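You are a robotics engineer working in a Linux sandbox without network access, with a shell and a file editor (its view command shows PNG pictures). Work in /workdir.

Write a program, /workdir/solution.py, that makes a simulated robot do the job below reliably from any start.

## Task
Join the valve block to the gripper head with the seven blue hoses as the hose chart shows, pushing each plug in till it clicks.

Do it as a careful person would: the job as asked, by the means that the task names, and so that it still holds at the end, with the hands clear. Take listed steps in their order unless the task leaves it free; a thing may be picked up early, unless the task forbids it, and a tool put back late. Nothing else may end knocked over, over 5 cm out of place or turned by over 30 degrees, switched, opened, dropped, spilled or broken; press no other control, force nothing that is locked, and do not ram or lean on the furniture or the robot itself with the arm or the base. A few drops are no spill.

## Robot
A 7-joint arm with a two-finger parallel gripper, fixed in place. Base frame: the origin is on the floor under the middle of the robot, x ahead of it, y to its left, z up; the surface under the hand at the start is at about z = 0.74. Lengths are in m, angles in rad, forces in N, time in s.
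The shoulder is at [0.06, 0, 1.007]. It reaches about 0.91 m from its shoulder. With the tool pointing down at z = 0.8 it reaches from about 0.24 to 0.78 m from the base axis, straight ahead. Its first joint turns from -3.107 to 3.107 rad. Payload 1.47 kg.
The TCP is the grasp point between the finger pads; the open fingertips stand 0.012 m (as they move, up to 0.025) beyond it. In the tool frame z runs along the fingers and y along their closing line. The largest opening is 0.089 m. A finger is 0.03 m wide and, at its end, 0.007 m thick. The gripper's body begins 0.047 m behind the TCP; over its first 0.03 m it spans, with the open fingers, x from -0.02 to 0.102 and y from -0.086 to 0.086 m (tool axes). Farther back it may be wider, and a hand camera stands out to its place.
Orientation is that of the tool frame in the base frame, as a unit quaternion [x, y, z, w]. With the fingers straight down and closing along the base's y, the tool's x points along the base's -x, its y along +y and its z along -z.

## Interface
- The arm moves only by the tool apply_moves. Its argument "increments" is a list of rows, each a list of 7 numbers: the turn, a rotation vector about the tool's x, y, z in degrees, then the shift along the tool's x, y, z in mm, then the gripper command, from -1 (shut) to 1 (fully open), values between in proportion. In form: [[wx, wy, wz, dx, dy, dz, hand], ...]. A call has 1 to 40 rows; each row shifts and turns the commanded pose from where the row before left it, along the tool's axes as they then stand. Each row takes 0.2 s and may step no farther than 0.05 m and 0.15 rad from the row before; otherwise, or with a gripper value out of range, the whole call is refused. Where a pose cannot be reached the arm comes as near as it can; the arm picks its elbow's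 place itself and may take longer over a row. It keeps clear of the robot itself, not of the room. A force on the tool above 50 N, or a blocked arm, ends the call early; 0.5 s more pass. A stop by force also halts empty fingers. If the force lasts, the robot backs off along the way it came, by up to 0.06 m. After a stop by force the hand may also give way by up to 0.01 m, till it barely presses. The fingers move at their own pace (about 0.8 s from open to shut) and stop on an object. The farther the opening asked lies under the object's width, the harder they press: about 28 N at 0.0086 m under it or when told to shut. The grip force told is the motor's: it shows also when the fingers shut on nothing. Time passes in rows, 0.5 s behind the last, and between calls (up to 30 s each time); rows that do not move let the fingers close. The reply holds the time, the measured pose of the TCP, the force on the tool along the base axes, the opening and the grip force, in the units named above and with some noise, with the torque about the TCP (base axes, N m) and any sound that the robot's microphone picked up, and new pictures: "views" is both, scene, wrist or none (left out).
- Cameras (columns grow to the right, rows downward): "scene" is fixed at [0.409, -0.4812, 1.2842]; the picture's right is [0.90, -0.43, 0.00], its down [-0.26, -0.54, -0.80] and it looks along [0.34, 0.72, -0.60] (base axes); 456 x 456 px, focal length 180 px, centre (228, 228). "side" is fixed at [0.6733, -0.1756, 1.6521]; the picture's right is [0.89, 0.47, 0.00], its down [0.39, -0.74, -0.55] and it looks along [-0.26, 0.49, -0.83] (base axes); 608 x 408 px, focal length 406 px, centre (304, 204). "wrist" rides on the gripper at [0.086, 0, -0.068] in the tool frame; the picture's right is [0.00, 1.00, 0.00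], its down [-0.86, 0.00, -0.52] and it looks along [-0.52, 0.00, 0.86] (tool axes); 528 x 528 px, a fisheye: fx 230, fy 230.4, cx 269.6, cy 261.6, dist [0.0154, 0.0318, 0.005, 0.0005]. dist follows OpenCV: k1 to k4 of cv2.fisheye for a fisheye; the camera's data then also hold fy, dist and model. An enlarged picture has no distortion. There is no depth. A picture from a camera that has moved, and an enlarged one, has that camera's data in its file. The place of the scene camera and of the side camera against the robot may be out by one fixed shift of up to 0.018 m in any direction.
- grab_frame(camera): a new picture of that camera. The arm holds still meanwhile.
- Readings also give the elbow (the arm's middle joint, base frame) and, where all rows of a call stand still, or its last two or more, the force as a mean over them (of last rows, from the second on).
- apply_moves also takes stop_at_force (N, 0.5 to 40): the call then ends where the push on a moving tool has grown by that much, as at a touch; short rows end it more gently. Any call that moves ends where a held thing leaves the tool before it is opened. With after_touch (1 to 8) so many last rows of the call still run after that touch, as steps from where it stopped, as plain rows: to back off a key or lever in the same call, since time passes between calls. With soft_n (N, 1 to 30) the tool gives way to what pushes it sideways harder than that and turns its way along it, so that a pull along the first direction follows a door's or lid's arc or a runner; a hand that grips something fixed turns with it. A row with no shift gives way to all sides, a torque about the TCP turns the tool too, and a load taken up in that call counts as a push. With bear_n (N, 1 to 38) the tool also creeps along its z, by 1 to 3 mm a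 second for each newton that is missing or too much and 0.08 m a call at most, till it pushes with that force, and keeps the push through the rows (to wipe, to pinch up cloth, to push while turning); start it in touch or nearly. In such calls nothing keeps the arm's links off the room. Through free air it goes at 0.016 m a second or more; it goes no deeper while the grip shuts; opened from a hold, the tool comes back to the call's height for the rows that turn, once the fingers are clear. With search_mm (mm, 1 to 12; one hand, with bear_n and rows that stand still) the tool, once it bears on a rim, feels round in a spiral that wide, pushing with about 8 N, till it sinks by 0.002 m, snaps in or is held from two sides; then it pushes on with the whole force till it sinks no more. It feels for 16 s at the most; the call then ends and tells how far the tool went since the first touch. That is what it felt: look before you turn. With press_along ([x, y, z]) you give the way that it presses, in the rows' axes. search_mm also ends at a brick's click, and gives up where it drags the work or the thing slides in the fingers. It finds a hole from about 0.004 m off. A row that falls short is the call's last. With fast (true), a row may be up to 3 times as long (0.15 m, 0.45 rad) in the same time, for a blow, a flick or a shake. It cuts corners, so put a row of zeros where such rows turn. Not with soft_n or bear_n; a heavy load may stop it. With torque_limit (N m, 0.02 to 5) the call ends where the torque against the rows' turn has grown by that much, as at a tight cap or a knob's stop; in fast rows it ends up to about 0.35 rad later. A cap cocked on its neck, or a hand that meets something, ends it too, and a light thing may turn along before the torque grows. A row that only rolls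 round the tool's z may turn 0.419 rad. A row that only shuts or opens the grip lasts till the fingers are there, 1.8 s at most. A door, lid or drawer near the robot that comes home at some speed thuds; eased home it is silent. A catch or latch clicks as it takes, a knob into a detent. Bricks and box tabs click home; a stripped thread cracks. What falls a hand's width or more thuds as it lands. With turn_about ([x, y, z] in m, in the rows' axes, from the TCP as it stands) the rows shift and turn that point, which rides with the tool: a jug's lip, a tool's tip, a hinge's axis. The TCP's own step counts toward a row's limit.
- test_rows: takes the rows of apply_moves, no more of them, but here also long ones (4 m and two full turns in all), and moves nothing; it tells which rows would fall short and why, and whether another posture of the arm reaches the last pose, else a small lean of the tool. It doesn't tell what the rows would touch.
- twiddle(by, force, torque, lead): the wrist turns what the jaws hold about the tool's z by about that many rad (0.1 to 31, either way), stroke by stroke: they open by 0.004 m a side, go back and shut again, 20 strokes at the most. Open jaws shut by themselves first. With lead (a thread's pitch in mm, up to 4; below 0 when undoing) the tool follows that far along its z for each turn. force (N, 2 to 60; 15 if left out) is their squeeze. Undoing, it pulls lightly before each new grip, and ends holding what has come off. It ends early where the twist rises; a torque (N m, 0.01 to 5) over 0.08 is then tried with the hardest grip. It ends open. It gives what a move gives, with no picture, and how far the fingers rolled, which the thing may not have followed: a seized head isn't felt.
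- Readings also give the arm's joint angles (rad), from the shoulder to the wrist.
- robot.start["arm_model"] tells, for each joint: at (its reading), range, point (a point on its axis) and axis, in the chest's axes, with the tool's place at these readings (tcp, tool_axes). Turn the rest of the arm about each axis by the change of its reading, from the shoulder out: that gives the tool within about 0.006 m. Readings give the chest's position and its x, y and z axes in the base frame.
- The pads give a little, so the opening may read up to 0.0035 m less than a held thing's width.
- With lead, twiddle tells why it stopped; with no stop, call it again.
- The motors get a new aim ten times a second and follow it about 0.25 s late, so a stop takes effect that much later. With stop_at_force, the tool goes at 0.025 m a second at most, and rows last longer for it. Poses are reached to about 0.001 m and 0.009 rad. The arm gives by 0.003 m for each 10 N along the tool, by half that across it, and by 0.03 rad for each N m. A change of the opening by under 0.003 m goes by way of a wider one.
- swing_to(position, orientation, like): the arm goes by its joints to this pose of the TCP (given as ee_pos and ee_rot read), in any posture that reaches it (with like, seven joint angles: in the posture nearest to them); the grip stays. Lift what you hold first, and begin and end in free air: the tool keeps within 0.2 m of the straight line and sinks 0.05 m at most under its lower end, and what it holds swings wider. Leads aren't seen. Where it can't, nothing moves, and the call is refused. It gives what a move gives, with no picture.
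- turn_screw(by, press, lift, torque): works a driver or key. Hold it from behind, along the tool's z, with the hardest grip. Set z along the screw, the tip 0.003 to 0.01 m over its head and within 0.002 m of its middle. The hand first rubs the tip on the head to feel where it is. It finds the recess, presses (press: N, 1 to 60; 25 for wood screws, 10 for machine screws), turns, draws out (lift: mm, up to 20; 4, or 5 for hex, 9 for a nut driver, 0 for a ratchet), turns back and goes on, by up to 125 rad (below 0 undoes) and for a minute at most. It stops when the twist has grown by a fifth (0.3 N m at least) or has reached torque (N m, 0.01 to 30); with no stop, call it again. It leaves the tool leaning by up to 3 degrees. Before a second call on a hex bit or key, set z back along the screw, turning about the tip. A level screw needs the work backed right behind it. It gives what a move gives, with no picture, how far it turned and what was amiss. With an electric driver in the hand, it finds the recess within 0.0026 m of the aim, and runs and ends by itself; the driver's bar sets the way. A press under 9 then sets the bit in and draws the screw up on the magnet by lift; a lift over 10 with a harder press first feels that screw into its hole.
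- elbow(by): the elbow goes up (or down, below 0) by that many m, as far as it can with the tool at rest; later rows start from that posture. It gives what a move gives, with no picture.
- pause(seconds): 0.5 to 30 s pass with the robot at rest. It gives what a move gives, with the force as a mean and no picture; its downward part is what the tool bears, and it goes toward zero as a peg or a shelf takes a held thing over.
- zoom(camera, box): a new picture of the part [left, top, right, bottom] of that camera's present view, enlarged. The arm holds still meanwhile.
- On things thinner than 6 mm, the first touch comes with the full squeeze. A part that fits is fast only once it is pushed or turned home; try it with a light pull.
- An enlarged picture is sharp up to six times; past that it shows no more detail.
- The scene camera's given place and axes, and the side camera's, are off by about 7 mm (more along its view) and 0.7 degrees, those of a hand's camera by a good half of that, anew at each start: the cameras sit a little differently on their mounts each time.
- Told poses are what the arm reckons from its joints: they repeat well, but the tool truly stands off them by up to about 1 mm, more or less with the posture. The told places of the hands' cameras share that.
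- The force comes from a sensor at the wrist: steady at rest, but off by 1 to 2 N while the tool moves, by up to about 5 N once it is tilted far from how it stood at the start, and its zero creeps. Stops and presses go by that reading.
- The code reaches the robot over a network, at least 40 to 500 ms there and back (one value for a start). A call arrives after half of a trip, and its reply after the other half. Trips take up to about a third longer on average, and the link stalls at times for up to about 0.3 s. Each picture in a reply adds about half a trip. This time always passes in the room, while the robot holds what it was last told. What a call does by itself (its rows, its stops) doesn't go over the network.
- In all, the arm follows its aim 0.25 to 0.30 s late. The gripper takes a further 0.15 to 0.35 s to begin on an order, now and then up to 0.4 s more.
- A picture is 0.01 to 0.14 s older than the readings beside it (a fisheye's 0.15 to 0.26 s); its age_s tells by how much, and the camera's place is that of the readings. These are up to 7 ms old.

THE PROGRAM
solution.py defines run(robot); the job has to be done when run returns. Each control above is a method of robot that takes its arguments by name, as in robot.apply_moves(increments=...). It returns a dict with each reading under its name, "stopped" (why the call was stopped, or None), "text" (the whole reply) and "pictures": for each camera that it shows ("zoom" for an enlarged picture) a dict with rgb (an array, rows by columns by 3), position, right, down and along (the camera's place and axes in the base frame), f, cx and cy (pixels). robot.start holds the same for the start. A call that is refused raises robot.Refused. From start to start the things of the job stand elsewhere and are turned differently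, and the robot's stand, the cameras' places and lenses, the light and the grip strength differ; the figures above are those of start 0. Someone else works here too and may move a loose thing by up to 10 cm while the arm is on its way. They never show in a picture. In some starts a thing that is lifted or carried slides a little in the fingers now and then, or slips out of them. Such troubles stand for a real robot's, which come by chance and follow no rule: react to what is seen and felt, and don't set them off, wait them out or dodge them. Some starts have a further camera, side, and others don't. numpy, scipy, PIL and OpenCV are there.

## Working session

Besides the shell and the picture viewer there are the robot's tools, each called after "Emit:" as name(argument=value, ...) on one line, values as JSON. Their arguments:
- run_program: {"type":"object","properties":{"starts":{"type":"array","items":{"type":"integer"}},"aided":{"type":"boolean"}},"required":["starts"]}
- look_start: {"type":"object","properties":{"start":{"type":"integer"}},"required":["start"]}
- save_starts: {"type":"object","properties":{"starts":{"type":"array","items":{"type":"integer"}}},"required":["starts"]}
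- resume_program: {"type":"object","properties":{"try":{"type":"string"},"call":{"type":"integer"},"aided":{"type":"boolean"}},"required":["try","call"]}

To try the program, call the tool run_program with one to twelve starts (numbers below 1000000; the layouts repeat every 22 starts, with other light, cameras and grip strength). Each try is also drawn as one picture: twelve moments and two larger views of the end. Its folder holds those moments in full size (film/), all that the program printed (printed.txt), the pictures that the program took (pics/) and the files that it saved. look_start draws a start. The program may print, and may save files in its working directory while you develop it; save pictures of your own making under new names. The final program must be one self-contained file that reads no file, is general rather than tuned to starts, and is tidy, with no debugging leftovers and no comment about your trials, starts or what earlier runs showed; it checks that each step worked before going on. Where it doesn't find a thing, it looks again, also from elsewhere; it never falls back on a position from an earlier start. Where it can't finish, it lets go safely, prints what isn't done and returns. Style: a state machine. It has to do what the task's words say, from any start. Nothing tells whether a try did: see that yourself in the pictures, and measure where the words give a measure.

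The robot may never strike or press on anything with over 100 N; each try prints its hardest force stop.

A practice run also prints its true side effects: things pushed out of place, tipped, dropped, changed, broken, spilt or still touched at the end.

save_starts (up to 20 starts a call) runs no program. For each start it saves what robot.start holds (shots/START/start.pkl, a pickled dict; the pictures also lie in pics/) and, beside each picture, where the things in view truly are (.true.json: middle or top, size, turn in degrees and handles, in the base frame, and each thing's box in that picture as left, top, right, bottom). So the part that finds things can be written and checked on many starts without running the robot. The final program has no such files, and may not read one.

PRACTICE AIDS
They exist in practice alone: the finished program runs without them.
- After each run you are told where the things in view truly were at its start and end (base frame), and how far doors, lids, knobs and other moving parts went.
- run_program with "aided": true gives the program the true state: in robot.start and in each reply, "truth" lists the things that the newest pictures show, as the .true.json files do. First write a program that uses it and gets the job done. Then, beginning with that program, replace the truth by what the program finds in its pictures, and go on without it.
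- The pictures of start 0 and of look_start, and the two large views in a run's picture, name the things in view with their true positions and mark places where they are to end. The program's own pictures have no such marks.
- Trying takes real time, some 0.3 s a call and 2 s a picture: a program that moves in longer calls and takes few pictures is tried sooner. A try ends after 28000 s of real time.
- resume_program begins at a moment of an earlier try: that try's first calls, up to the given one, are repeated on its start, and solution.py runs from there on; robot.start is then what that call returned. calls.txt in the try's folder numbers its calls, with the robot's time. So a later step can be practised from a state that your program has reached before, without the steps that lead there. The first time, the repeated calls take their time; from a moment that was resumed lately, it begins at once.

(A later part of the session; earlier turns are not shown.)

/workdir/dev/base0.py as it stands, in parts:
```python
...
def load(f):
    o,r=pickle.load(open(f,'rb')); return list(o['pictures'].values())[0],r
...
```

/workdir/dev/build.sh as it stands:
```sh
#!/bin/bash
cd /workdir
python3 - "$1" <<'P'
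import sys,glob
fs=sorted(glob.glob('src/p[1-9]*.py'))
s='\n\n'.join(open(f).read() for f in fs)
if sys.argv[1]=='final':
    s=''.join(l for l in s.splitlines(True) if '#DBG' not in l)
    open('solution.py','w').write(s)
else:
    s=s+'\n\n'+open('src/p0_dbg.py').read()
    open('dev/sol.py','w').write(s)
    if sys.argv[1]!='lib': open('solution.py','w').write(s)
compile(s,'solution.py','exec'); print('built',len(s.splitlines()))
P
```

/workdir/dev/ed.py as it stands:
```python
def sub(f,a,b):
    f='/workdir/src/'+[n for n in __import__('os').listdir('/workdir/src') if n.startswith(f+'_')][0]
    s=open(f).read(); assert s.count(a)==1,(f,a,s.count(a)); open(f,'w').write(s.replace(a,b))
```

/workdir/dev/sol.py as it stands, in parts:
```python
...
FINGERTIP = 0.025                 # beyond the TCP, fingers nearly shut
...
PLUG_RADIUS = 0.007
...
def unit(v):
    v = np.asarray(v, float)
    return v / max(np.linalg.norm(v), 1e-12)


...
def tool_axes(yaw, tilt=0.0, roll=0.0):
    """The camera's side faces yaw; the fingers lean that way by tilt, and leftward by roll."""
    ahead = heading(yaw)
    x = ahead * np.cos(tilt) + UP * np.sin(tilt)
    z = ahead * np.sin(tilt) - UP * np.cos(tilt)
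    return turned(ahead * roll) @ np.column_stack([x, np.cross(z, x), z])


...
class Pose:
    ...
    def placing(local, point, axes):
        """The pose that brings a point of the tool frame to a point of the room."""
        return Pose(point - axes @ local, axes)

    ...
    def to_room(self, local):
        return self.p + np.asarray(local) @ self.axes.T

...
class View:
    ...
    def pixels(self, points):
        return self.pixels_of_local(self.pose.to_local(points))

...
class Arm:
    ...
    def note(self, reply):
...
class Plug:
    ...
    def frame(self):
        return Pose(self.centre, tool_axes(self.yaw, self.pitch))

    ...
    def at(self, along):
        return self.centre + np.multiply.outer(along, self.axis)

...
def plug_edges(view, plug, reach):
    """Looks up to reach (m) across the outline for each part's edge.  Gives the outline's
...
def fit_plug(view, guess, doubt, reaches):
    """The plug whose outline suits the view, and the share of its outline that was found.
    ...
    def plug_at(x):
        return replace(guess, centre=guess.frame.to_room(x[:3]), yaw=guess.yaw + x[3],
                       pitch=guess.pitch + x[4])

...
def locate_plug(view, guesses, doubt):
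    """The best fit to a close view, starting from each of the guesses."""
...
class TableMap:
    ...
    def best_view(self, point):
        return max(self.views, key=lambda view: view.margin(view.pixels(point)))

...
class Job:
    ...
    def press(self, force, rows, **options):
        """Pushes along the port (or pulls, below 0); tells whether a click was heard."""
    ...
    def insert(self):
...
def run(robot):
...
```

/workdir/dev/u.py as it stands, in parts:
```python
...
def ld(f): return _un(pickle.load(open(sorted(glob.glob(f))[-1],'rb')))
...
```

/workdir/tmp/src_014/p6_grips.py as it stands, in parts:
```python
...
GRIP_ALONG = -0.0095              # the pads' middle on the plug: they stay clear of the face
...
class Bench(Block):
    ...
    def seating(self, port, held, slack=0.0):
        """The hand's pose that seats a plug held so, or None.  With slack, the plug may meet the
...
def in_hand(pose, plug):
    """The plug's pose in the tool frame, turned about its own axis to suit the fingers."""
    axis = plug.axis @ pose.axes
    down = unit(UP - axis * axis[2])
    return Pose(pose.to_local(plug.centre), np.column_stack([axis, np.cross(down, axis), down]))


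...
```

```bash
cd /workdir && python3 - <<'E'
import pickle,numpy as np
R=pickle.load(open('tmp/t16.pkl','rb'))
fs=sorted({r[0] for r in R})
last={}
for f in fs: last[f.split('/')[0]]=f
for f in last.values():
    print(f,[float(r[4][0]) for r in R if r[0]==f])
    print('      y',[float(r[4][1]) for r in R if r[0]==f])
E
grep -n -B1 "pressed" runs/014_start42/log.txt | grep -v '^--' | cut -c1-200 | sed -n 28,62p; cat runs/014_start42/printed.txt | head -30; ls runs/014_start42 | grep -v pkl
```

```text
014_start22/d071_over.pkl [1.2, 1.0, 1.0, 0.9, 1.0, 0.9, 0.9, 1.2, 1.2, -0.0, 1.2, 1.4, 1.5, 1.6, 1.2, 1.0, 1.0, 0.9, 1.0, 0.9, 0.9, 1.2, 1.2, -0.0, 1.2, 1.4, 1.5, 1.6]
      y [0.8, 0.6, 0.6, 0.7, 0.4, 0.4, 0.3, 0.5, 0.3, 0.7, 0.6, 0.6, 0.7, 0.9, 0.8, 0.6, 0.6, 0.7, 0.4, 0.4, 0.3, 0.5, 0.3, 0.7, 0.6, 0.6, 0.7, 0.9]
014_start23/d083_over.pkl [1.5, 1.6, 1.5, 1.6, 1.7, 1.7, 1.8, 1.2, 1.2, 0.8, 1.2, 0.9, 1.1, 1.2]
      y [-0.8, -0.7, -0.7, -0.6, -0.7, -0.6, -0.6, -0.7, -0.8, -0.5, -0.7, -1.0, -0.7, -1.0]
014_start24/d069_over.pkl [1.9, 1.9, 1.9, 1.9, 2.0, 2.0, 2.2, 0.6, 0.8, 0.7, 0.9, 1.1, 1.2, 1.1]
      y [-0.7, -0.6, -0.6, -0.5, -0.5, -0.4, -0.3, -0.2, -0.3, -0.2, -0.1, -0.2, -0.4, -0.5]
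014_start28/d096_over.pkl [0.8, 0.9, 0.7, 0.8, 0.9, 1.0, 1.1, 1.8, 1.8, 1.8, 1.9, 1.9, 1.8, 2.2]
      y [2.3, 2.0, 1.8, 1.8, 1.5, 1.4, 1.6, 1.2, 1.0, 1.4, 1.4, 1.5, 1.9, 2.0]
014_start29/d066_over.pkl [1.0, 1.0, 0.9, 0.9, 0.8, 0.9, 0.7, 1.9, 2.0, 1.9, 2.0, 2.0, 2.0, 1.9]
      y [0.3, 0.1, 0.2, 0.2, 0.1, -0.0, -0.0, 0.5, 0.4, 0.4, 0.4, 0.4, 0.4, 0.4]
014_start30/d079_over.pkl [1.6, 1.6, 1.5, 1.4, 1.4, 1.3, 1.3, 2.3, 2.3, 2.2, 2.2, 2.1, 2.2, 2.0]
      y [1.5, 1.1, 0.9, 1.0, 0.8, 0.7, 0.9, 1.5, 1.4, 1.7, 1.7, 1.9, 2.3, 2.1]
014_start32/d071_over.pkl [0.7, 0.7, 0.5, 0.6, 0.6, 0.7, 0.8, 1.6, 1.6, 1.6, 1.7, 1.7, 1.9, 1.8]
      y [0.1, -0.0, -0.1, 0.1, -0.1, -0.1, 0.0, -0.0, -0.1, 0.3, 0.5, 0.4, 0.6, 0.6]
014_start33/d071_over.pkl [1.9, 1.9, 1.9, 1.3, 1.9, 2.0, 2.0, 1.1, 1.2, 1.1, 1.0, 1.1, 1.3, 1.0]
      y [-0.0, -0.2, -0.2, 0.2, -0.1, -0.0, 0.0, 0.5, 0.3, 0.9, 0.6, 0.7, 0.7, 0.5]
014_start35/d074_over.pkl [0.8, 0.9, 0.9, 1.1, 1.3, 1.4, 1.7, 0.5, 0.7, 0.6, 0.9, 0.9, 1.2, 1.0, 0.8, 0.9, 0.9, 1.1, 1.3, 1.4, 1.7, 0.5, 0.7, 0.6, 0.9, 0.9, 1.2, 1.0]
      y [0.4, 0.3, 0.3, 0.4, 0.2, 0.2, 0.3, 0.4, 0.2, 0.6, 0.3, 0.3, 0.4, -0.1, 0.4, 0.3, 0.3, 0.4, 0.2, 0.2, 0.3, 0.4, 0.2, 0.6, 0.3, 0.3, 0.4, -0.1]
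014_start36/d072_over.pkl [1.6, 1.6, 1.6, 1.6, 1.7, 1.8, 1.9, 2.2, 2.1, 1.9, 2.1, 2.1, 2.3, 2.0]
      y [0.5, 0.3, 0.3, 0.3, 0.2, 0.2, 0.0, 0.2, 0.1, 0.3, 0.5, 0.3, 0.1, 0.1]
014_start41/d070_over.pkl [1.5, 1.4, 1.5, 1.6, 1.5, 1.5, 1.3, 1.9, 2.0, 2.0, 2.1, 2.1, 2.2, 2.1]
      y [-0.4, -0.3, -0.5, -0.3, -0.3, -0.4, -0.3, 0.0, -0.2, 0.0, -0.1, -0.3, -0.0, -0.2]
014_start42/d110_over.pkl [0.0, 0.1, 0.1, -0.0, 0.3, -0.1, 0.5, 0.2, 0.4, -0.1, -0.9, 0.5, 0.9, 0.7]
      y [0.6, 0.4, 0.4, 0.5, 0.4, 0.3, 0.3, -0.3, -0.4, -0.2, -0.1, -0.2, -0.1, -0.4]
378:  632 pressed -4 -0.0012 [ 0.0012  0.0001 -0.0006]
452-  750    . 401.2000 [ 0.4777 -0.3761  0.812 ] F [-5.    5.17 -0.09] w 0.0137 [-1.4  0.5  0.6  2.1 -0.5  0.4  0.4]  [0.0025, -0.0073, 0.0011] 
453:  750 pressed 20 -0.0011 [ 0.0011  0.0016 -0.0012]
454-  753    . 403.0000 [ 0.4781 -0.3763  0.8121] F [-11.16  15.55   8.49] w 0.0137 [-1.4  0.5  0.6  2.1 -0.5  0.4  0.4]   
455:  753 pressed 20 -0.0011 [ 0.0011  0.0015 -0.001 ]
456-  754    . 404.8000 [ 0.4781 -0.3763  0.8121] F [-11.97  16.29   8.79] w 0.0137 [-1.4  0.5  0.6  2.1 -0.5  0.4  0.4]   
457:  754 pressed 20 -0.0011 [ 0.0011  0.0015 -0.001 ]
458-  756    . 406.1000 [ 0.4738 -0.3735  0.8164] F [1.89 3.37 2.92] w 0.0004 [-1.4  0.4  0.6  2.1 -0.5  0.4  0.4]   
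459:  756 pressed -4 0.0032 [-0.0032  0.0027 -0.0058]
965- 1393    . 781.1000 [ 0.4786 -0.3726  0.808 ] F [-4.58  4.99  1.3 ] w 0.0140 [-1.   0.4  0.2  2.2 -0.4  0.2  0.4] snap [0.0075, -0.0075, 0.0009] stopped in row 3: it sank and bears again, or is he
966: 1393 pressed 20 -0.0008 [0.0008 0.0002 0.0015]
967- 1394    . 782.3000 [ 0.4785 -0.3725  0.8079] F [ 3.63 -3.05 -2.25] w 0.0140 [-1.   0.4  0.2  2.2 -0.4  0.2  0.4]   
968: 1394 pressed -4 -0.0008 [0.0008 0.0002 0.0016]
1008- 1456    . 814.3000 [ 0.4544 -0.4046  0.8099] F [-4.5   5.52  1.94] w 0.0140 [-0.9  0.5  0.1  1.9 -0.1  0.6  0. ] snap [0.0052, -0.0053, 0.001] stopped in row 3: it sank and bears again, or is he
1009: 1456 pressed 20 -0.0010 [ 0.001  -0.0002 -0.0002]
1010- 1458    . 815.5000 [ 0.4544 -0.4045  0.8098] F [ 3.42 -2.8  -2.7 ] w 0.0140 [-0.9  0.5  0.1  2.  -0.1  0.6  0. ]   
1011: 1458 pressed -4 -0.0011 [ 0.0011 -0.0003 -0.0002]
1050- 1540    . 845.8000 [ 0.4278 -0.4349  0.8102] F [-4.69  5.66  1.55] w 0.0140 [-1.2  0.5  0.3  1.8 -0.2  0.8  0.1] snap [0.0071, -0.0074, 0.0011] stopped in row 3: it sank and bears again, or is h
1051: 1540 pressed 20 -0.0008 [0.0008 0.0001 0.0002]
1052- 1543    . 847.1000 [ 0.4277 -0.4348  0.8101] F [ 3.54 -3.23 -2.47] w 0.0140 [-1.2  0.5  0.3  1.8 -0.2  0.8  0.1]   
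1053: 1543 pressed -4 -0.0008 [0.0008 0.0001 0.0002]
1128- 1673    . 913.3000 [ 0.3954 -0.4601  0.8137] F [-5.06  6.97  1.33] w 0.0140 [-1.   0.5  0.1  1.8 -0.   0.8 -0.2]  [0.0063, -0.0078, 0.0055] stopped in row 3: it sank and bears again, or is held 
1129: 1673 pressed 20 0.0034 [-0.0034  0.0001 -0.0042]
1130- 1676    . 915.1000 [ 0.3991 -0.4639  0.8113] F [-9.29 12.01  4.26] w 0.0140 [-1.   0.5  0.1  1.8 -0.   0.8 -0.2]   
1131: 1676 pressed 20 -0.0016 [ 0.0016  0.0002 -0.0016]
1132- 1679    . 916.9000 [ 0.3992 -0.4639  0.8113] F [-12.54  15.73   5.14] w 0.0140 [-1.   0.5  0.1  1.8 -0.   0.8 -0.2]   
1133: 1679 pressed 20 -0.0016 [ 0.0016  0.0001 -0.0016]
1134- 1681    . 918.2000 [ 0.3947 -0.4596  0.8109] F [ 1.18 -0.56 -4.11] w 0.0140 [-1.   0.5  0.1  1.8 -0.   0.8 -0.2]   
1135: 1681 pressed -4 0.0043 [-0.0043  0.0003 -0.0014]
1142- 1709    . 929.8000 [ 0.3994 -0.4635  0.8105] F [-5.07  6.7   2.59] w 0.0140 [-1.   0.5  0.1  1.8 -0.   0.8 -0.1]  [0.0101, -0.0099, 0.0052] stopped in row 3: it sank and bears again, or is held 
1143: 1709 pressed 26 -0.0019 [ 0.0019  0.0002 -0.001 ]
1144- 1712    . 931.6000 [ 0.3996 -0.4637  0.8107] F [-14.69  18.45  10.5 ] w 0.0140 [-1.   0.5  0.1  1.8 -0.   0.8 -0.1] snap  
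1145: 1712 pressed 26 -0.0019 [ 0.0019  0.0002 -0.0011]
1146- 1715    . 932.9000 [ 0.3948 -0.4587  0.8102] F [-1.24  2.12  0.96] w 0.0140 [-1.   0.5  0.1  1.8 -0.   0.8 -0.1]   
1147: 1715 pressed -4 0.0046 [-0.0046  0.0001 -0.0008]
Chart: 1-C, 2-A, 3-B, 4-F, 5-D, 6-G, 7-E
Trying anew: the plug is not between the fingers
Trying anew: the fingers met something
Trying anew: the fingers met something
Trying anew: the fingers met something
Trying anew: the fingers met something
Trying anew: the arm was stopped on its way
Trying anew: the fingers met something
Trying anew: the fingers met something
Trying anew: the fingers met something
Trying anew: the plug did not click into port D
All seven hoses are joined as the chart shows; every plug held a light pull.
calls.txt
film
film.png
log.txt
pics
printed.txt
solution.py
```

```bash
cd /workdir && sed -n 1146,1165p runs/014_start42/log.txt | cut -c1-180; grep -n -B1 "pressed" runs/014_start42/log.txt | grep -v '^--' | cut -c1-180 | sed -n 63,80p; echo; awk '/WANT C/{f=1} /WANT D/{f=0} f' runs/014_start22/log.txt | grep -v HOSE | cut -c1-170 | tail -32; python3 - <<'E'
import pickle
R=pickle.load(open('tmp/t16.pkl','rb'))
for r in R:
    if (r[0].startswith('014_start22') and r[1]==(1,2)) or (r[0].startswith('014_start33') and r[1]==(0,3)): print(*r)
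E
```

```text
 1715    . 932.9000 [ 0.3948 -0.4587  0.8102] F [-1.24  2.12  0.96] w 0.0140 [-1.   0.5  0.1  1.8 -0.   0.8 -0.1]   
 1715 pressed -4 0.0046 [-0.0046  0.0001 -0.0008]
 1718    . 934.3000 [ 0.3792 -0.444   0.8096] F [ 0.2  0.7 -0.1] w 0.0140 [-1.   0.4  0.1  1.9 -0.   0.8 -0.2] pop  
 1721    . 935.7000 [ 0.3497 -0.4126  0.8091] F [0.2 0.7 0.2] w 0.0140 [-1.   0.3  0.1  2.2 -0.   0.6 -0.2]   
 1722 in hand 0.8505 0.0140 [-0.0015 -0.0001  0.001 ] [0.2503 2.6449]
 1722 DUMP d092_hand.pkl
 1725    . 937.1000 [ 0.3775 -0.4412  0.8116] F [ 0.2  0.8 -0.4] w 0.0140 [-1.   0.4  0.1  2.  -0.   0.7 -0.2]   
 1727    . 937.9000 [ 0.3839 -0.4469  0.813 ] F [0.2 0.7 0.2] w 0.0140 [-1.   0.4  0.1  2.  -0.   0.7 -0.2]   
 1739    . 942.4000 [ 0.3996 -0.4636  0.8105] F [-5.62  7.27  0.77] w 0.0140 [-1.   0.5  0.   1.8 -0.   0.8 -0.1]  [0.0066, -0.0067, 0.0014] stopped in row 3: it sank and bears aga
 1739 pressed 32 -0.0019 [ 0.0019  0.0002 -0.0009]
 1742    . 944.2000 [ 0.3996 -0.4637  0.8106] F [-17.38  23.32  11.6 ] w 0.0140 [-1.   0.5  0.   1.8 -0.   0.8 -0.1]   
 1742 pressed 32 -0.0019 [ 0.0019  0.0002 -0.001 ]
 1745    . 946.0000 [ 0.3996 -0.4637  0.8106] F [-19.19  25.46  12.8 ] w 0.0140 [-1.   0.5  0.   1.8 -0.   0.8 -0.1]   
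 1745 pressed 32 -0.0019 [ 0.0019  0.0002 -0.001 ]
 1747    . 947.2000 [ 0.3972 -0.4609  0.8105] F [-1.34  3.43  0.75] w 0.0140 [-1.   0.5  0.   1.8 -0.   0.8 -0.1]   
 1747 pressed -4 0.0016 [-0.0016 -0.     -0.001 ]
 1751    . 948.7000 [ 0.3804 -0.4441  0.8102] F [0.3 0.8 0.1] w 0.0140 [-1.   0.5  0.   1.9 -0.   0.8 -0.2]   
 1754    . 950.1000 [ 0.3497 -0.4132  0.8091] F [ 0.3  0.7 -0.1] w 0.0140 [-1.   0.3  0.   2.2  0.   0.6 -0.2]   
 1754 TROUBLE the plug did not click into port D
 1754 STATE recover
1154- 1739    . 942.4000 [ 0.3996 -0.4636  0.8105] F [-5.62  7.27  0.77] w 0.0140 [-1.   0.5  0.   1.8 -0.   0.8 -0.1]  [0.0066, -0.0067, 0.0014] stopped in row 3: it sank and bear
1155: 1739 pressed 32 -0.0019 [ 0.0019  0.0002 -0.0009]
1156- 1742    . 944.2000 [ 0.3996 -0.4637  0.8106] F [-17.38  23.32  11.6 ] w 0.0140 [-1.   0.5  0.   1.8 -0.   0.8 -0.1]   
1157: 1742 pressed 32 -0.0019 [ 0.0019  0.0002 -0.001 ]
1158- 1745    . 946.0000 [ 0.3996 -0.4637  0.8106] F [-19.19  25.46  12.8 ] w 0.0140 [-1.   0.5  0.   1.8 -0.   0.8 -0.1]   
1159: 1745 pressed 32 -0.0019 [ 0.0019  0.0002 -0.001 ]
1160- 1747    . 947.2000 [ 0.3972 -0.4609  0.8105] F [-1.34  3.43  0.75] w 0.0140 [-1.   0.5  0.   1.8 -0.   0.8 -0.1]   
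1161: 1747 pressed -4 0.0016 [-0.0016 -0.     -0.001 ]
1207- 1844    . 989.9000 [ 0.397  -0.461   0.8105] F [-4.48  5.8   1.76] w 0.0137 [-0.9  0.4 -0.   2.   0.1  0.6 -0.2] snap [0.0086, -0.0086, 0.0019] stopped in row 3: it sank and 
1208: 1844 pressed 20 -0.0002 [ 0.0002 -0.0001 -0.001 ]
1209- 1846    . 991.1000 [ 0.3969 -0.4608  0.8103] F [ 3.13 -3.4  -2.89] w 0.0137 [-0.9  0.4 -0.   2.   0.1  0.6 -0.2]   
1210: 1846 pressed -4 -0.0002 [ 0.0002 -0.0001 -0.0009]
1249- 1899    . 1025.0000 [ 0.3707 -0.4909  0.8085] F [-4.26  5.82  1.92] w 0.0137 [-1.1  0.5  0.1  1.8 -0.1  0.8 -0.2] snap [0.0049, -0.0052, 0.0007] stopped in row 3: it sank and
1250: 1899 pressed 20 -0.0016 [ 0.0016 -0.0001 -0.    ]
1251- 1901    . 1026.2000 [ 0.3706 -0.4908  0.8083] F [ 3.14 -3.67 -2.95] w 0.0137 [-1.1  0.5  0.1  1.8 -0.1  0.8 -0.2]   
1252: 1901 pressed -4 -0.0015 [ 0.0015 -0.0001  0.0001]
1292- 1970    . 1060.7000 [ 0.3414 -0.5184  0.8101] F [-5.22  6.38  1.93] w 0.0140 [-1.1  0.5  0.   1.8  0.   0.7 -0.3] snap [0.0073, -0.0075, 0.0005] stopped in row 3: it sank and
1293: 1970 pressed 20 -0.0013 [0.0013 0.0001 0.0002]

  826 hover fit 0.7389 [ 0.0015 -0.0002  0.004 ] [1.0308 9.1653]
  826 DUMP d052_hover.pkl
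  826 grip 1.1827 0.0260 [13.0654  7.    ] 0.0014
  827    . 555.9000 [0.6041 0.2044 0.8129] F [ 0.91 -0.3   0.11] w 0.0255 [ 0.1  0.7  0.4  1.6 -0.4  1.   1.4]   
  827    . 557.1000 [0.6028 0.2065 0.7894] F [0.5 0.3 0.5] w 0.0255 [ 0.2  0.6  0.3  1.7 -0.6  0.9  1.5]   
  829    . 558.5000 [0.6022 0.2061 0.7703] F [1.  0.3 0. ] w 0.0255 [ 0.2  0.7  0.3  1.7 -0.6  0.9  1.5]   
  832    . 560.1000 [0.6023 0.206  0.7704] F [ 0.88  0.25 -0.03] w 0.0140 [ 0.2  0.7  0.3  1.7 -0.6  0.9  1.5]   
  832 STATE carry
  835    . 561.2000 [0.5908 0.2152 0.7807] F [ 0.9  0.1 -0.6] w 0.0140 [ 0.2  0.6  0.3  1.8 -0.6  0.9  1.6]   
  847    . 565.8000 [0.5968 0.2355 0.8103] F [ 1.1 -0.3 -0.3] w 0.0140 [-0.2  0.7  0.7  1.8 -0.5  0.8 -0.1]   
  847 STATE insert
  848 in hand 0.7829 0.0140 [-0.0014  0.0002  0.0036] [-0.0254 -7.4477]
  848 DUMP d053_hand.pkl
  851    . 567.4000 [0.6236 0.2627 0.8119] F [0.3 0.3 0.1] w 0.0140 [-0.2  0.7  0.7  1.8 -0.6  0.7 -0. ]   
  852    . 568.3000 [0.6284 0.2677 0.8104] F [0.8 0.4 0.1] w 0.0140 [-0.2  0.7  0.7  1.7 -0.6  0.7 -0. ]   
  861    . 572.6000 [0.6455 0.284  0.8122] F [-5.63 -5.42  1.78] w 0.0140 [-0.1  0.8  0.7  1.5 -0.5  0.9 -0. ] snap [0.0103, 0.0104, 0.0019] stopped in row 3: it sank and
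  861 pressed 20 -0.0008 [0.0008 0.0002 0.0002]
  863    . 573.9000 [0.6453 0.2839 0.8122] F [ 3.72  2.64 -1.86] w 0.0140 [-0.1  0.8  0.7  1.5 -0.5  0.9 -0. ]   
  863 pressed -4 -0.0008 [0.0008 0.0001 0.0002]
  863 STATE release
  865    . 575.7000 [0.6453 0.2839 0.8123] F [ 0.79 -0.14 -0.21] w 0.0207 [-0.1  0.8  0.7  1.5 -0.5  0.9 -0. ]   
  865    . 576.9000 [0.6373 0.2755 0.8408] F [ 0.8 -0.2 -0.3] w 0.0207 [-0.1  0.8  0.7  1.5 -0.5  0.9 -0.1]   
  865 STATE look
  866    . 577.8000 [0.6371 0.2751 0.8702] F [ 1.4 -0.3 -0.3] w 0.0207 [-0.1  0.7  0.7  1.5 -0.5  1.  -0.1]   
  867    . 580.4000 [0.3781 0.2005 1.161 ] F [ 1.1 -0.2  0.2] w 0.0207 [-0.4 -0.7  0.6  2.   0.5  1.5 -0.7]   
  869    . 582.4000 [0.3777 0.2009 1.1619] F [ 0.7 -0.1  0.3] w 0.0207 [ 0.5 -0.5  0.   2.   0.1  1.4 -0.3]   
  869    . 583.3000 [0.3776 0.2009 1.162 ] F [ 0.71 -0.07  0.19] w 0.0207 [ 0.5 -0.5  0.   2.   0.1  1.4 -0.3]   
  869 CHECKPOINT t 583.3000
  869 DUMP d054_state.pkl
  885 DUMP d055_over.pkl
  886 plugs 10 4 [(0.97, 0.76), (0.97, 0.76)]
  887 STATE choose
014_start22/d002_over.pkl (1, 2) False [0.21 0.3  0.29 0.24] [ 0.6  1.8 -0. ] 0.17
014_start22/d020_over.pkl (1, 2) False [0.25 0.31 0.29 0.31] [ 0.6  1.9 -0. ] 0.17
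014_start22/d037_over.pkl (1, 2) False [0.08 0.08 0.01 0.  ] [ 1.8 -0.2  0. ] 0.12
014_start22/d051_over.pkl (1, 2) False [0.18 0.11 0.07 0.04] [ 0.8  1.4 -0. ] 0.16
014_start22/d071_over.pkl (1, 2) True [1.   0.96 0.67 0.55] [-0.   0.7 -0. ] 0.61
014_start22/d071_over.pkl (1, 2) True [1.   0.96 0.67 0.55] [-0.   0.7 -0. ] 0.61
014_start33/d002_over.pkl (0, 3) False [0.36 0.33 0.19 0.2 ] [0.  0.7 0. ] 0.09
014_start33/d020_over.pkl (0, 3) True [1.   0.83 0.59 0.54] [ 1.2  0.1 -0. ] 0.56
014_start33/d038_over.pkl (0, 3) True [1.   0.82 0.68 0.48] [ 1.3  0.2 -0. ] 0.55
014_start33/d055_over.pkl (0, 3) True [1.   0.82 0.67 0.54] [ 1.3 -0.2 -0. ] 0.56
014_start33/d071_over.pkl (0, 3) True [1.   0.83 0.64 0.36] [ 1.3  0.2 -0. ] 0.55
```

```bash
cd /workdir && grep -n "fit_plug\|locate_plug\|\.shows(" src/*.py dev/*.py | grep -v sol.py; grep -h "hover fit" runs/014*/log.txt | awk '{gsub(/[\[\]]/," "); p=$NF; if (p<0) p=-p; n++; if (p>0.2) k++; if (p>4) m++} END{print n,k,m}'; cat src/p5_hoses.py
```

```text
src/p3_plugs.py:93:def fit_plug(view, guess, doubt, reaches):
src/p3_plugs.py:118:def locate_plug(view, guesses, doubt):
src/p3_plugs.py:122:        rough, _ = fit_plug(view, guess, (*doubt[:2], 0.0005, doubt[3], 0.002), (0.005, 0.003, 0.0015))
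src/p3_plugs.py:123:        fits.append(fit_plug(view, rough, doubt, (0.0008, 0.0005, 0.0005)))
src/p4_table.py:78:            plug, share = fit_plug(self.best_view(collar), Plug(collar + 0.02 * way, yaw_of(way)),
src/p9_job.py:311:        seen, share = locate_plug(view, [replace(plug, pitch=pitch) for pitch in (0, 0.13, -0.13)], doubt)
src/p9_job.py:316:            seen, share = locate_plug(view, [seen] + raised, doubt)
src/p9_job.py:321:        lying, lying_share = locate_plug(view, [plug], (0.005, 0.005, 0.0001, 0.2, 0.001))
src/p9_job.py:354:        seen, share = locate_plug(view, [replace(guess, pitch=guess.pitch + turn)
src/p9_job.py:359:            seen, share = locate_plug(view, [seen] + slid, doubt)
src/p9_job.py:548:    bench.filled = {port for port in bench.filled if table.shows(bench.plug_before(port))}
dev/t11.py:18:        e[1],sh=fit_plug(e[0],g,(.004,.004,.00005,.1,.002))
dev/t11.py:34:    p,sh=fit_plug(e[0],e[1],(.004,.004,.004,.1,.1)); print(len(e[0]),'%.4f %.1f %.2f'%(p.centre[2],np.degrees(p.pitch),sh),end=' | ')
dev/t13.py:5:    flat,sf=locate_plug(view,[plug],(0.005,0.005,0.0001,0.2,0.001))
dev/t13.py:6:    free,s=locate_plug(view,[replace(plug,pitch=p) for p in (0,.13,-.13)],doubt)
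dev/t16.py:12:        p,s=fit_plug(m.best_view(g.centre),g,(0.004,0.001,0.0001,0.02,0.001),(0.003,0.0015,0.001))
dev/t3.py:7:    p,q=fit_plug([v],Plug(np.array(c),np.radians(y)),[.004,.004,.004,.1,.1])
217 192 21
# --------------------------------------------------------------------------- the hoses

def arc_lengths(line):
    return np.r_[0, np.cumsum(np.linalg.norm(np.diff(line, axis=0), axis=1))]


def along_line(line, distances):
    lengths = arc_lengths(line)
    return np.stack([np.interp(distances, lengths, column) for column in line.T], axis=-1)


def find_strands(table, plugs):
    """The gleam along each hose, as lines of cells.  It breaks off under another hose."""
    light = table.image[..., 1] + table.image[..., 2]
    light = blur(light, 1.1)
    xx, xy, yy = (-cv2.Sobel(light, -1, *order) for order in ((2, 0), (1, 1), (0, 2)))
    inside = cv2.erode(table.blue, np.ones((2, 2)))
    for plug in plugs:
        collar = table.cells(plug.at(BODY_REAR)).astype(int).tolist()
        cv2.circle(inside, collar, int(PLUG_RADIUS / table.grid.step), 0, -1)
    gleam = (0.5 * (xx + yy) + np.hypot(0.5 * (xx - yy), xy)) * inside
    usual = np.percentile(gleam[inside > 0.9], 85)
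    curvature = np.dstack([xx, 2 * xy, yy]) * (inside / usual)[..., None]
    owner = np.zeros(gleam.shape, np.int32)
    asides = np.linspace(-1.2, 1.2, 9)

    def follow(here, way):
        line = []
        while len(line) < 600:
            normal = np.array([-way[1], way[0]])
            spots = here + 2 * way + np.outer(asides, normal)
            across = cv2.remap(curvature, np.float32([spots, spots + way]), None, cv2.INTER_LINEAR)
            across = across.mean(axis=0) @ [normal[0] ** 2, normal[0] * normal[1], normal[1] ** 2]
            best = np.argmax(across - 0.08 * asides ** 2)
            if across[best] < 0.2 or owner[int(spots[best, 1]), int(spots[best, 0])]:
                break
            way, here = unit(way + 0.17 * (spots[best] - here)), spots[best]
            line.append(here)
        return line

    rows, cols = np.nonzero((gleam > 0.4 * usual) & (gleam == cv2.dilate(gleam, np.ones((3, 3)))))
    strands = []
    for k in np.argsort(-gleam[rows, cols]):
        row, col = rows[k], cols[k]
        if owner[row, col]:
            continue
        seed = np.array([col, row], float)
        way = heading(0.5 * np.arctan2(-2 * xy[row, col], yy[row, col] - xx[row, col]))[:2]
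        line = np.array(follow(seed, -way)[::-1] + [seed] + follow(seed, way))
        if len(line) >= 8:
            cv2.polylines(owner, [line.astype(np.int32)], False, 1, 2)
            strands.append(line)
    # Where one strand runs into another, leave open which of them goes on.
    tips = np.array([line[end] for line in strands for end in (0, -1)])
    pieces = []
    for k, line in enumerate(strands):
        near = cKDTree(np.delete(tips, [2 * k, 2 * k + 1], axis=0)).query(line)[0] < 3
        labels, count = ndimage.label(~ndimage.binary_dilation(near))
        pieces += [line[labels == label + 1] for label in range(count)]
    return [ndimage.gaussian_filter1d(line, 1, axis=0, mode="nearest")[1:-1]
            for line in pieces if len(line) >= 8]


def bridge(start, start_way, end, end_way, count):
    """Smooth curves between ends that point at each other."""
    t = np.linspace(0, 1, count).reshape((-1,) + (1,) * np.ndim(start))
    gap = np.linalg.norm(end - start, axis=-1, keepdims=True)
    return (start + (end - start) * t * t * (3 - 2 * t)
            + gap * t * (1 - t) * (start_way * (1 - t) + end_way * t))


class Strands:
    """The strands, and how unlikely it is that one end goes on in another.  Strand k has
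    the ends 2k and 2k + 1; the plugs' ends follow."""

    def __init__(self, table, plugs):
        self.table = table
        self.lines = find_strands(table, plugs)
        self.lengths = np.array([arc_lengths(line)[-1] for line in self.lines]) * table.grid.step
        stubs = [way[:8][[0, -1]] for line in self.lines for way in (line, line[::-1])]
        self.first_plug = len(stubs)
        stubs += [table.cells(plug.at(np.array([PLUG_TAIL, 0]))) for plug in plugs]
        self.tips = np.array([stub[0] for stub in stubs])
        self.ways = np.array([unit(stub[0] - stub[1]) for stub in stubs])
        stopping = np.r_[np.repeat(np.clip(200 * self.lengths, 1, 6), 2), np.full(len(plugs), 7)]
        stopping[:self.first_plug][table.beyond_edge(table.grid.points(self.tips[:self.first_plug]))] = 2
        odds = np.exp(-self.gap_costs()) + np.diag(np.exp(-2 * stopping))
        share = np.ones(len(odds))
        for _ in range(300):              # each end has just one partner
            share = np.sqrt(share / (odds @ share))
        self.costs = -np.log(np.maximum(odds * np.outer(share, share), 1e-30))

    def gap_costs(self):
        step = self.table.grid.step
        a, b = cKDTree(self.tips).query_pairs(0.12 / step, output_type="ndarray").T
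        chord = (self.tips[b] - self.tips[a]) * step
        gap = np.linalg.norm(chord, axis=1)
        middle = self.ways[a] - self.ways[b]
        middle /= np.linalg.norm(middle, axis=1, keepdims=True) + 1e-9
        ahead = (chord * middle).sum(axis=1)
        aside_squared = gap ** 2 - np.clip(ahead + 0.002, 0, abs(ahead)) ** 2
        turn = np.arccos(np.clip(-(self.ways[a] * self.ways[b]).sum(axis=1), -1, 1))
        at_plug = b >= self.first_plug
        turn_spread = 0.012 + 0.03 * at_plug + 2.0 * gap + 100 * gap ** 2
        aside_spread = 0.0004 ** 2 + 0.0018 ** 2 * at_plug + 0.003 * gap ** 2 + 0.15 * gap ** 3
        cover = np.maximum(self.table.blue, 0.8 * self.table.dark)
        curves = bridge(self.tips[a], self.ways[a], self.tips[b], self.ways[b], 20)
        cost = (6 * np.log1p((turn ** 2 / turn_spread + aside_squared / aside_spread) / 10)
                + 0.5 * np.log(turn_spread * aside_spread / 2e-9)
                + 500 * gap * (1 - sample(cover, curves).mean(axis=0)))
        costs = np.full((len(self.tips),) * 2, np.inf)
        costs[a, b] = costs[b, a] = cost
        return costs

    def routes(self, start):
        """The likely ways on from an end: cost, length, and the ends passed in turn."""
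        queue = [(0.0, 0.0, (start,))]
        for _ in range(1500):
            if not queue:
                return
            cost, length, passed = heapq.heappop(queue)
            for end in np.nonzero(self.costs[passed[-1]] < UNLIKELY - cost)[0].tolist():
                further = cost + self.costs[passed[-1], end]
                longer = length + math.dist(self.tips[end], self.tips[passed[-1]]) * self.table.grid.step
                if end == passed[-1] or (end >= self.first_plug and end != start):
                    yield further, longer, passed + (end,)
                elif end not in passed and longer + self.lengths[end // 2] < HOSE_LENGTH + 0.08:
                    heapq.heappush(queue, (further, longer + self.lengths[end // 2],
                                           passed + (end, end ^ 1)))

    def line(self, passed):
        """The cells along a route."""
        cells = []
        for a, b in zip(passed[::2], passed[1::2]):
            if a != b:
                count = int(math.dist(self.tips[a], self.tips[b]) / 2) + 2
                cells += list(bridge(self.tips[a], self.ways[a], self.tips[b], self.ways[b], count))
            if b != passed[-1]:
                cells += list(self.lines[b // 2][::-1 if b % 2 else 1])
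        return np.array(cells)


def hose_in_room(table, cells, ends):
    """The points of a traced hose: on the table, but rising to the plugs at its ends."""
    lengths = arc_lengths(cells) * table.grid.step
    z = np.full(len(cells), TABLE_Z + HOSE_RADIUS)
    for plug, distances in zip(ends, (lengths, lengths[-1] - lengths)):
        rise = plug.centre[2] - TABLE_Z - HOSE_RADIUS
        z += rise * np.cos(np.pi / 2 * np.minimum(distances / (0.37 * rise ** 0.25), 1)) ** 2
    return table.points(cells, z)


def pairing_margins(costs):
    """For each two plugs, by how much the best pairing that joins them is worse than the best
    of all.  A plug that is paired with itself has no partner in sight."""
    count = len(costs)

    @lru_cache(maxsize=None)
    def best(rest):
        if not rest:
            return 0.0
        first = min(rest)
        return min(costs[first, other] + best(rest - {first, other}) for other in rest)

    everyone = frozenset(range(count))
    return np.array([[costs[a, b] + best(everyone - {a, b}) - best(everyone)
                      for b in range(count)] for a in range(count)])


def remembered_costs(plugs, earlier):
    """What the last look says against each pairing: most plugs stay where they were."""
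    if not earlier:
        return 0.0
    earlier = [plug for plug in earlier if not plug.hidden]
    ends = np.array([PLUG_TAIL, PLUG_TIP])
    moves = np.array([[min(np.square(plug.at(ends) - old.at(ends)).sum() / 0.03 ** 2, 6.0)
                       for old in earlier] for plug in plugs])
    margins = 0.35 * np.array([old.margins for old in earlier])
    one_end = (moves[:, :, None] + margins).min(axis=1)
    costs = (one_end[:, None] + moves).min(axis=2)
    np.fill_diagonal(costs, 3.0)
    return costs


def trace_hoses(table, plugs, earlier):
    """Gives each plug its hose, the plug at the other end, and how sure that is."""
    strands = Strands(table, plugs)
    costs = np.full((len(plugs),) * 2, 1.7 * UNLIKELY)
    np.fill_diagonal(costs, 1.5 * UNLIKELY)
    lines = {}
    for a, plug in enumerate(plugs):
        for cost, length, passed in sorted(strands.routes(strands.first_plug + a))[:80]:
            b = passed[-1] - strands.first_plug if passed[-1] >= strands.first_plug else a
            if length < 0.05 or cost > costs[a, b]:
                continue
            line = hose_in_room(table, strands.line(passed), [plug] if a == b else [plug, plugs[b]])
            excess = arc_lengths(line)[-1] - HOSE_LENGTH
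            if a == b or table.beyond_edge(plug.centre) or table.beyond_edge(plugs[b].centre):
                cost += 10 * abs(excess)
                excess = max(excess, 0)
            spread = 0.004 + 0.003 * (plug.port is not None) + 0.003 * (plugs[b].port is not None)
            cost += 3 * np.log1p((excess / spread) ** 2 / 6)
            if cost < costs[a, b]:
                costs[a, b] = costs[b, a] = cost
                lines[b, a], lines[a, b] = line[::-1], line
    margins = pairing_margins(costs + remembered_costs(plugs, earlier))
    for a, plug in enumerate(plugs):
        b = np.argmin(margins[a])
        stub = plug.at(np.linspace(PLUG_TAIL, PLUG_TAIL - 0.04, 40))
        plug.hose = raised_over_plugs(table, lines.get((a, b), lines.get((a, a), stub)), plugs)
        plug.mate = plugs[b] if b != a else None
        plug.margins = margins[a]
        plug.cost = costs[a, b]  #DBG
    for p, m in zip(plugs, pairing_margins(costs)): p.alone = np.sort(m)[1] if np.argmin(m) == np.argmin(p.margins) else -m[np.argmin(p.margins)]  #DBG


def hanging_ends(table, plugs):
    """A stand-in for each plug that hangs out of sight below the table's edge."""
    ends = []
    for plug in plugs:
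        if plug.mate is None and table.beyond_edge(plug.hose[-1]) and not table.beyond_edge(plug.hose[0]):
            hose = plug.hose[np.nonzero(~table.beyond_edge(plug.hose))[0][-1]::-1]
            way = unit(hose[0] - along_line(hose, 0.02))
            plug.mate = Plug(hose[0] - PLUG_TAIL * way, yaw_of(way), hose=hose, mate=plug,
                             margins=plug.margins, hidden=True)
            ends.append(plug.mate)
    return ends


def raised_over_plugs(table, line, plugs):
    """The hose, lifted where it shows on top of a lying plug."""
    bodies = [plug.at(np.linspace(-0.013, 0.004, 6)) for plug in plugs if plug.port is None]
    if not bodies:
        return line
    across = (cKDTree(table.cells(np.vstack(bodies))).query(table.cells(line))[0]
              < 0.003 / table.grid.step) & (sample(table.blue, table.cells(line)) > 0.5)
    if not across.any():
        return line
    lengths = arc_lengths(line)
    away = abs(lengths[:, None] - lengths[across]).min(axis=1)
    z = TABLE_Z + HOSE_RADIUS + 2 * PLUG_RADIUS * np.exp(-(away / 0.05) ** 2)
    return along_sight(table.eye, line, np.maximum(z, line[:, 2]))
```

```bash
cd /workdir/dev && python3 - <<'E'
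from ed import sub
# ---- several views
sub('p3','''def fit_plug(view, guess, doubt, reaches):
    """The plug whose outline suits the view, and the share of its outline that was found.''','''def fit_plug(views, guess, doubt, reaches):
    """The plug whose outline suits the views, and the share of its outline that was found.''')
sub('p3','''        return ((view.pixels(plug_at(x).frame.to_room(points)) - found) * normals).sum(axis=1)
''','''        frame = plug_at(x).frame
        return np.concatenate([((view.pixels(frame.to_room(points)) - found) * normals).sum(axis=1)
                               for view, (points, normals, found, _) in zip(views, edges)])
''')
sub('p3','''        points, normals, found, weights = plug_edges(view, plug_at(x), reach)
        if len(points) < 40:
''','''        edges = [plug_edges(view, plug_at(x), reach) for view in views]
        weights = np.concatenate([edge[-1] for edge in edges])
        if len(weights) < 40:
''')
sub('p3','''def locate_plug(view, guesses, doubt):
    """The best fit to a close view, starting from each of the guesses."""''','''def locate_plug(views, guesses, doubt):
    """The best fit to close views, starting from each of the guesses."""''')
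sub('p3','fit_plug(view, guess, (*doubt','fit_plug(views, guess, (*doubt')
sub('p3','fit_plug(view, rough,','fit_plug(views, rough,')
sub('p4','fit_plug(self.best_view(collar),','fit_plug([self.best_view(collar)],')
sub('p4','unit(tip - collar)).max() > 0.7','unit(tip - collar)).max() > 0.62')

# ---- grips
sub('p6','GRIP_ALONG = -0.0095              #','GRIP_ALONG = -0.012               #')
sub('p6','(GRIP_ALONG, -0.016, 0.004, PLUG_RADIUS, 0.0)','(GRIP_ALONG, -0.017, 0.002, PLUG_RADIUS, 0.0)')
sub('p6','''def seating_grips(bench, clutter, plug, port):
    """The ways to take the plug so that it can then be pushed into the port."""
    def held(tilt):
        pose = Pose.placing([0, 0, FINGERTIP - 0.004], plug.at(GRIP_ALONG),
                            tool_axes(plug.yaw, tilt + plug.pitch))
        return in_hand(pose, plug)

    tilts = [tilt for tilt in np.radians([4, 8, 12, 16, 20, 25, 30])
             if bench.seating(port, held(tilt))]
    grips''','''def usual_hold(tilt):
    """A plug's pose in the tool frame when it is taken by its body with that tilt."""
    plug = Plug(np.zeros(3), 0.0)
    return in_hand(Pose.placing([0, 0, FINGERTIP - 0.004], plug.at(GRIP_ALONG), tool_axes(0, tilt)), plug)


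def seating_tilts(bench, port):
    return [tilt for tilt in np.radians([4, 8, 12, 16, 20, 25, 30])
            if bench.seating(port, usual_hold(tilt))]


def seating_grips(bench, clutter, plug, port):
    """The ways to take the plug so that it can then be pushed into the port."""
    tilts = seating_tilts(bench, port)
    grips''')
# ---- clicks
sub('p1','''        self.hand = 1.0
''','''        self.hand = 1.0
        self.clicked = False
''')
sub('p1','''        self.reply = reply
''','''        self.reply = reply
        self.clicked |= any(word in str(reply.get("heard", "")) for word in ("snap", "click"))
''')
sub('p1','''    def swing(self, pose):''','''    def press(self, push, rows, **options):
        """Goes through the rows while bearing on what is ahead with this force (a vector)."""
        self.note(self.robot.apply_moves(increments=rows, bear_n=float(np.linalg.norm(push)),
                                         press_along=(unit(push) @ self.pose.axes).tolist(), **options))

    def swing(self, pose):''')
E
cd /workdir; grep -n "def seating" -A14 src/p6_grips.py | head -16; python3 - <<'E'
import sys; sys.path.insert(0,'/workdir/dev')
import subprocess; subprocess.run(['dev/build.sh','lib'])
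from u import *
for r in ('22','42','28','33'):
    d=ld('/workdir/runs/014_start%s/d001_state.pkl'%r); b=d['bench']
    for ga in (-0.0095,-0.012):
        sol.GRIP_ALONG=ga
        print(r,ga,[int(round(np.degrees(sol.seating_tilts(b,p)[0]))) for p in itertools.product((0,1),range(7))])
E
```

```text
88:    def seating(self, port, held, slack=0.0):
89-        """The hand's pose that seats a plug held so, or None.  With slack, the plug may meet the
90-        port a little askew and the fingers may come up to the face."""
91-        seated = self.plug_before(port)
92-        for pitch, spare, roll in itertools.product(np.unique(slack * np.array([0, 12, 24, 36])), (0.015, 0),
93-                                                    np.radians([0, 8, -8, 16, -16, 24, -24])):
94-            plug = replace(seated, pitch=pitch, centre=seated.centre - PLUG_TIP * pitch * UP)
95-            pose = carrying(held, plug, roll)
96-            if (pose.spare_reach() > spare - slack
97-                    and self.allows(pose.moved(-slack * seated.axis), RELEASE_OPENING, 0.001)):
98-                return pose
99-        return None
100-
101-
102-def carrying(held, plug, roll=0.0):
--
built 1995
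22 -0.0095 [4, 4, 4, 4, 4, 4, 4, 16, 8, 4, 4, 4, 8, 16]
22 -0.012 [4, 4, 4, 4, 4, 4, 4, 16, 4, 4, 4, 4, 4, 16]
42 -0.0095 [4, 4, 4, 4, 4, 4, 4, 16, 8, 4, 4, 4, 8, 16]
42 -0.012 [4, 4, 4, 4, 4, 4, 4, 16, 4, 4, 4, 4, 4, 16]
28 -0.0095 [4, 4, 4, 4, 4, 4, 4, 16, 8, 4, 4, 4, 8, 16]
28 -0.012 [4, 4, 4, 4, 4, 4, 4, 16, 4, 4, 4, 4, 4, 16]
33 -0.0095 [4, 4, 4, 4, 4, 4, 4, 16, 8, 4, 4, 4, 8, 16]
33 -0.012 [4, 4, 4, 4, 4, 4, 4, 16, 4, 4, 4, 4, 4, 16]
```

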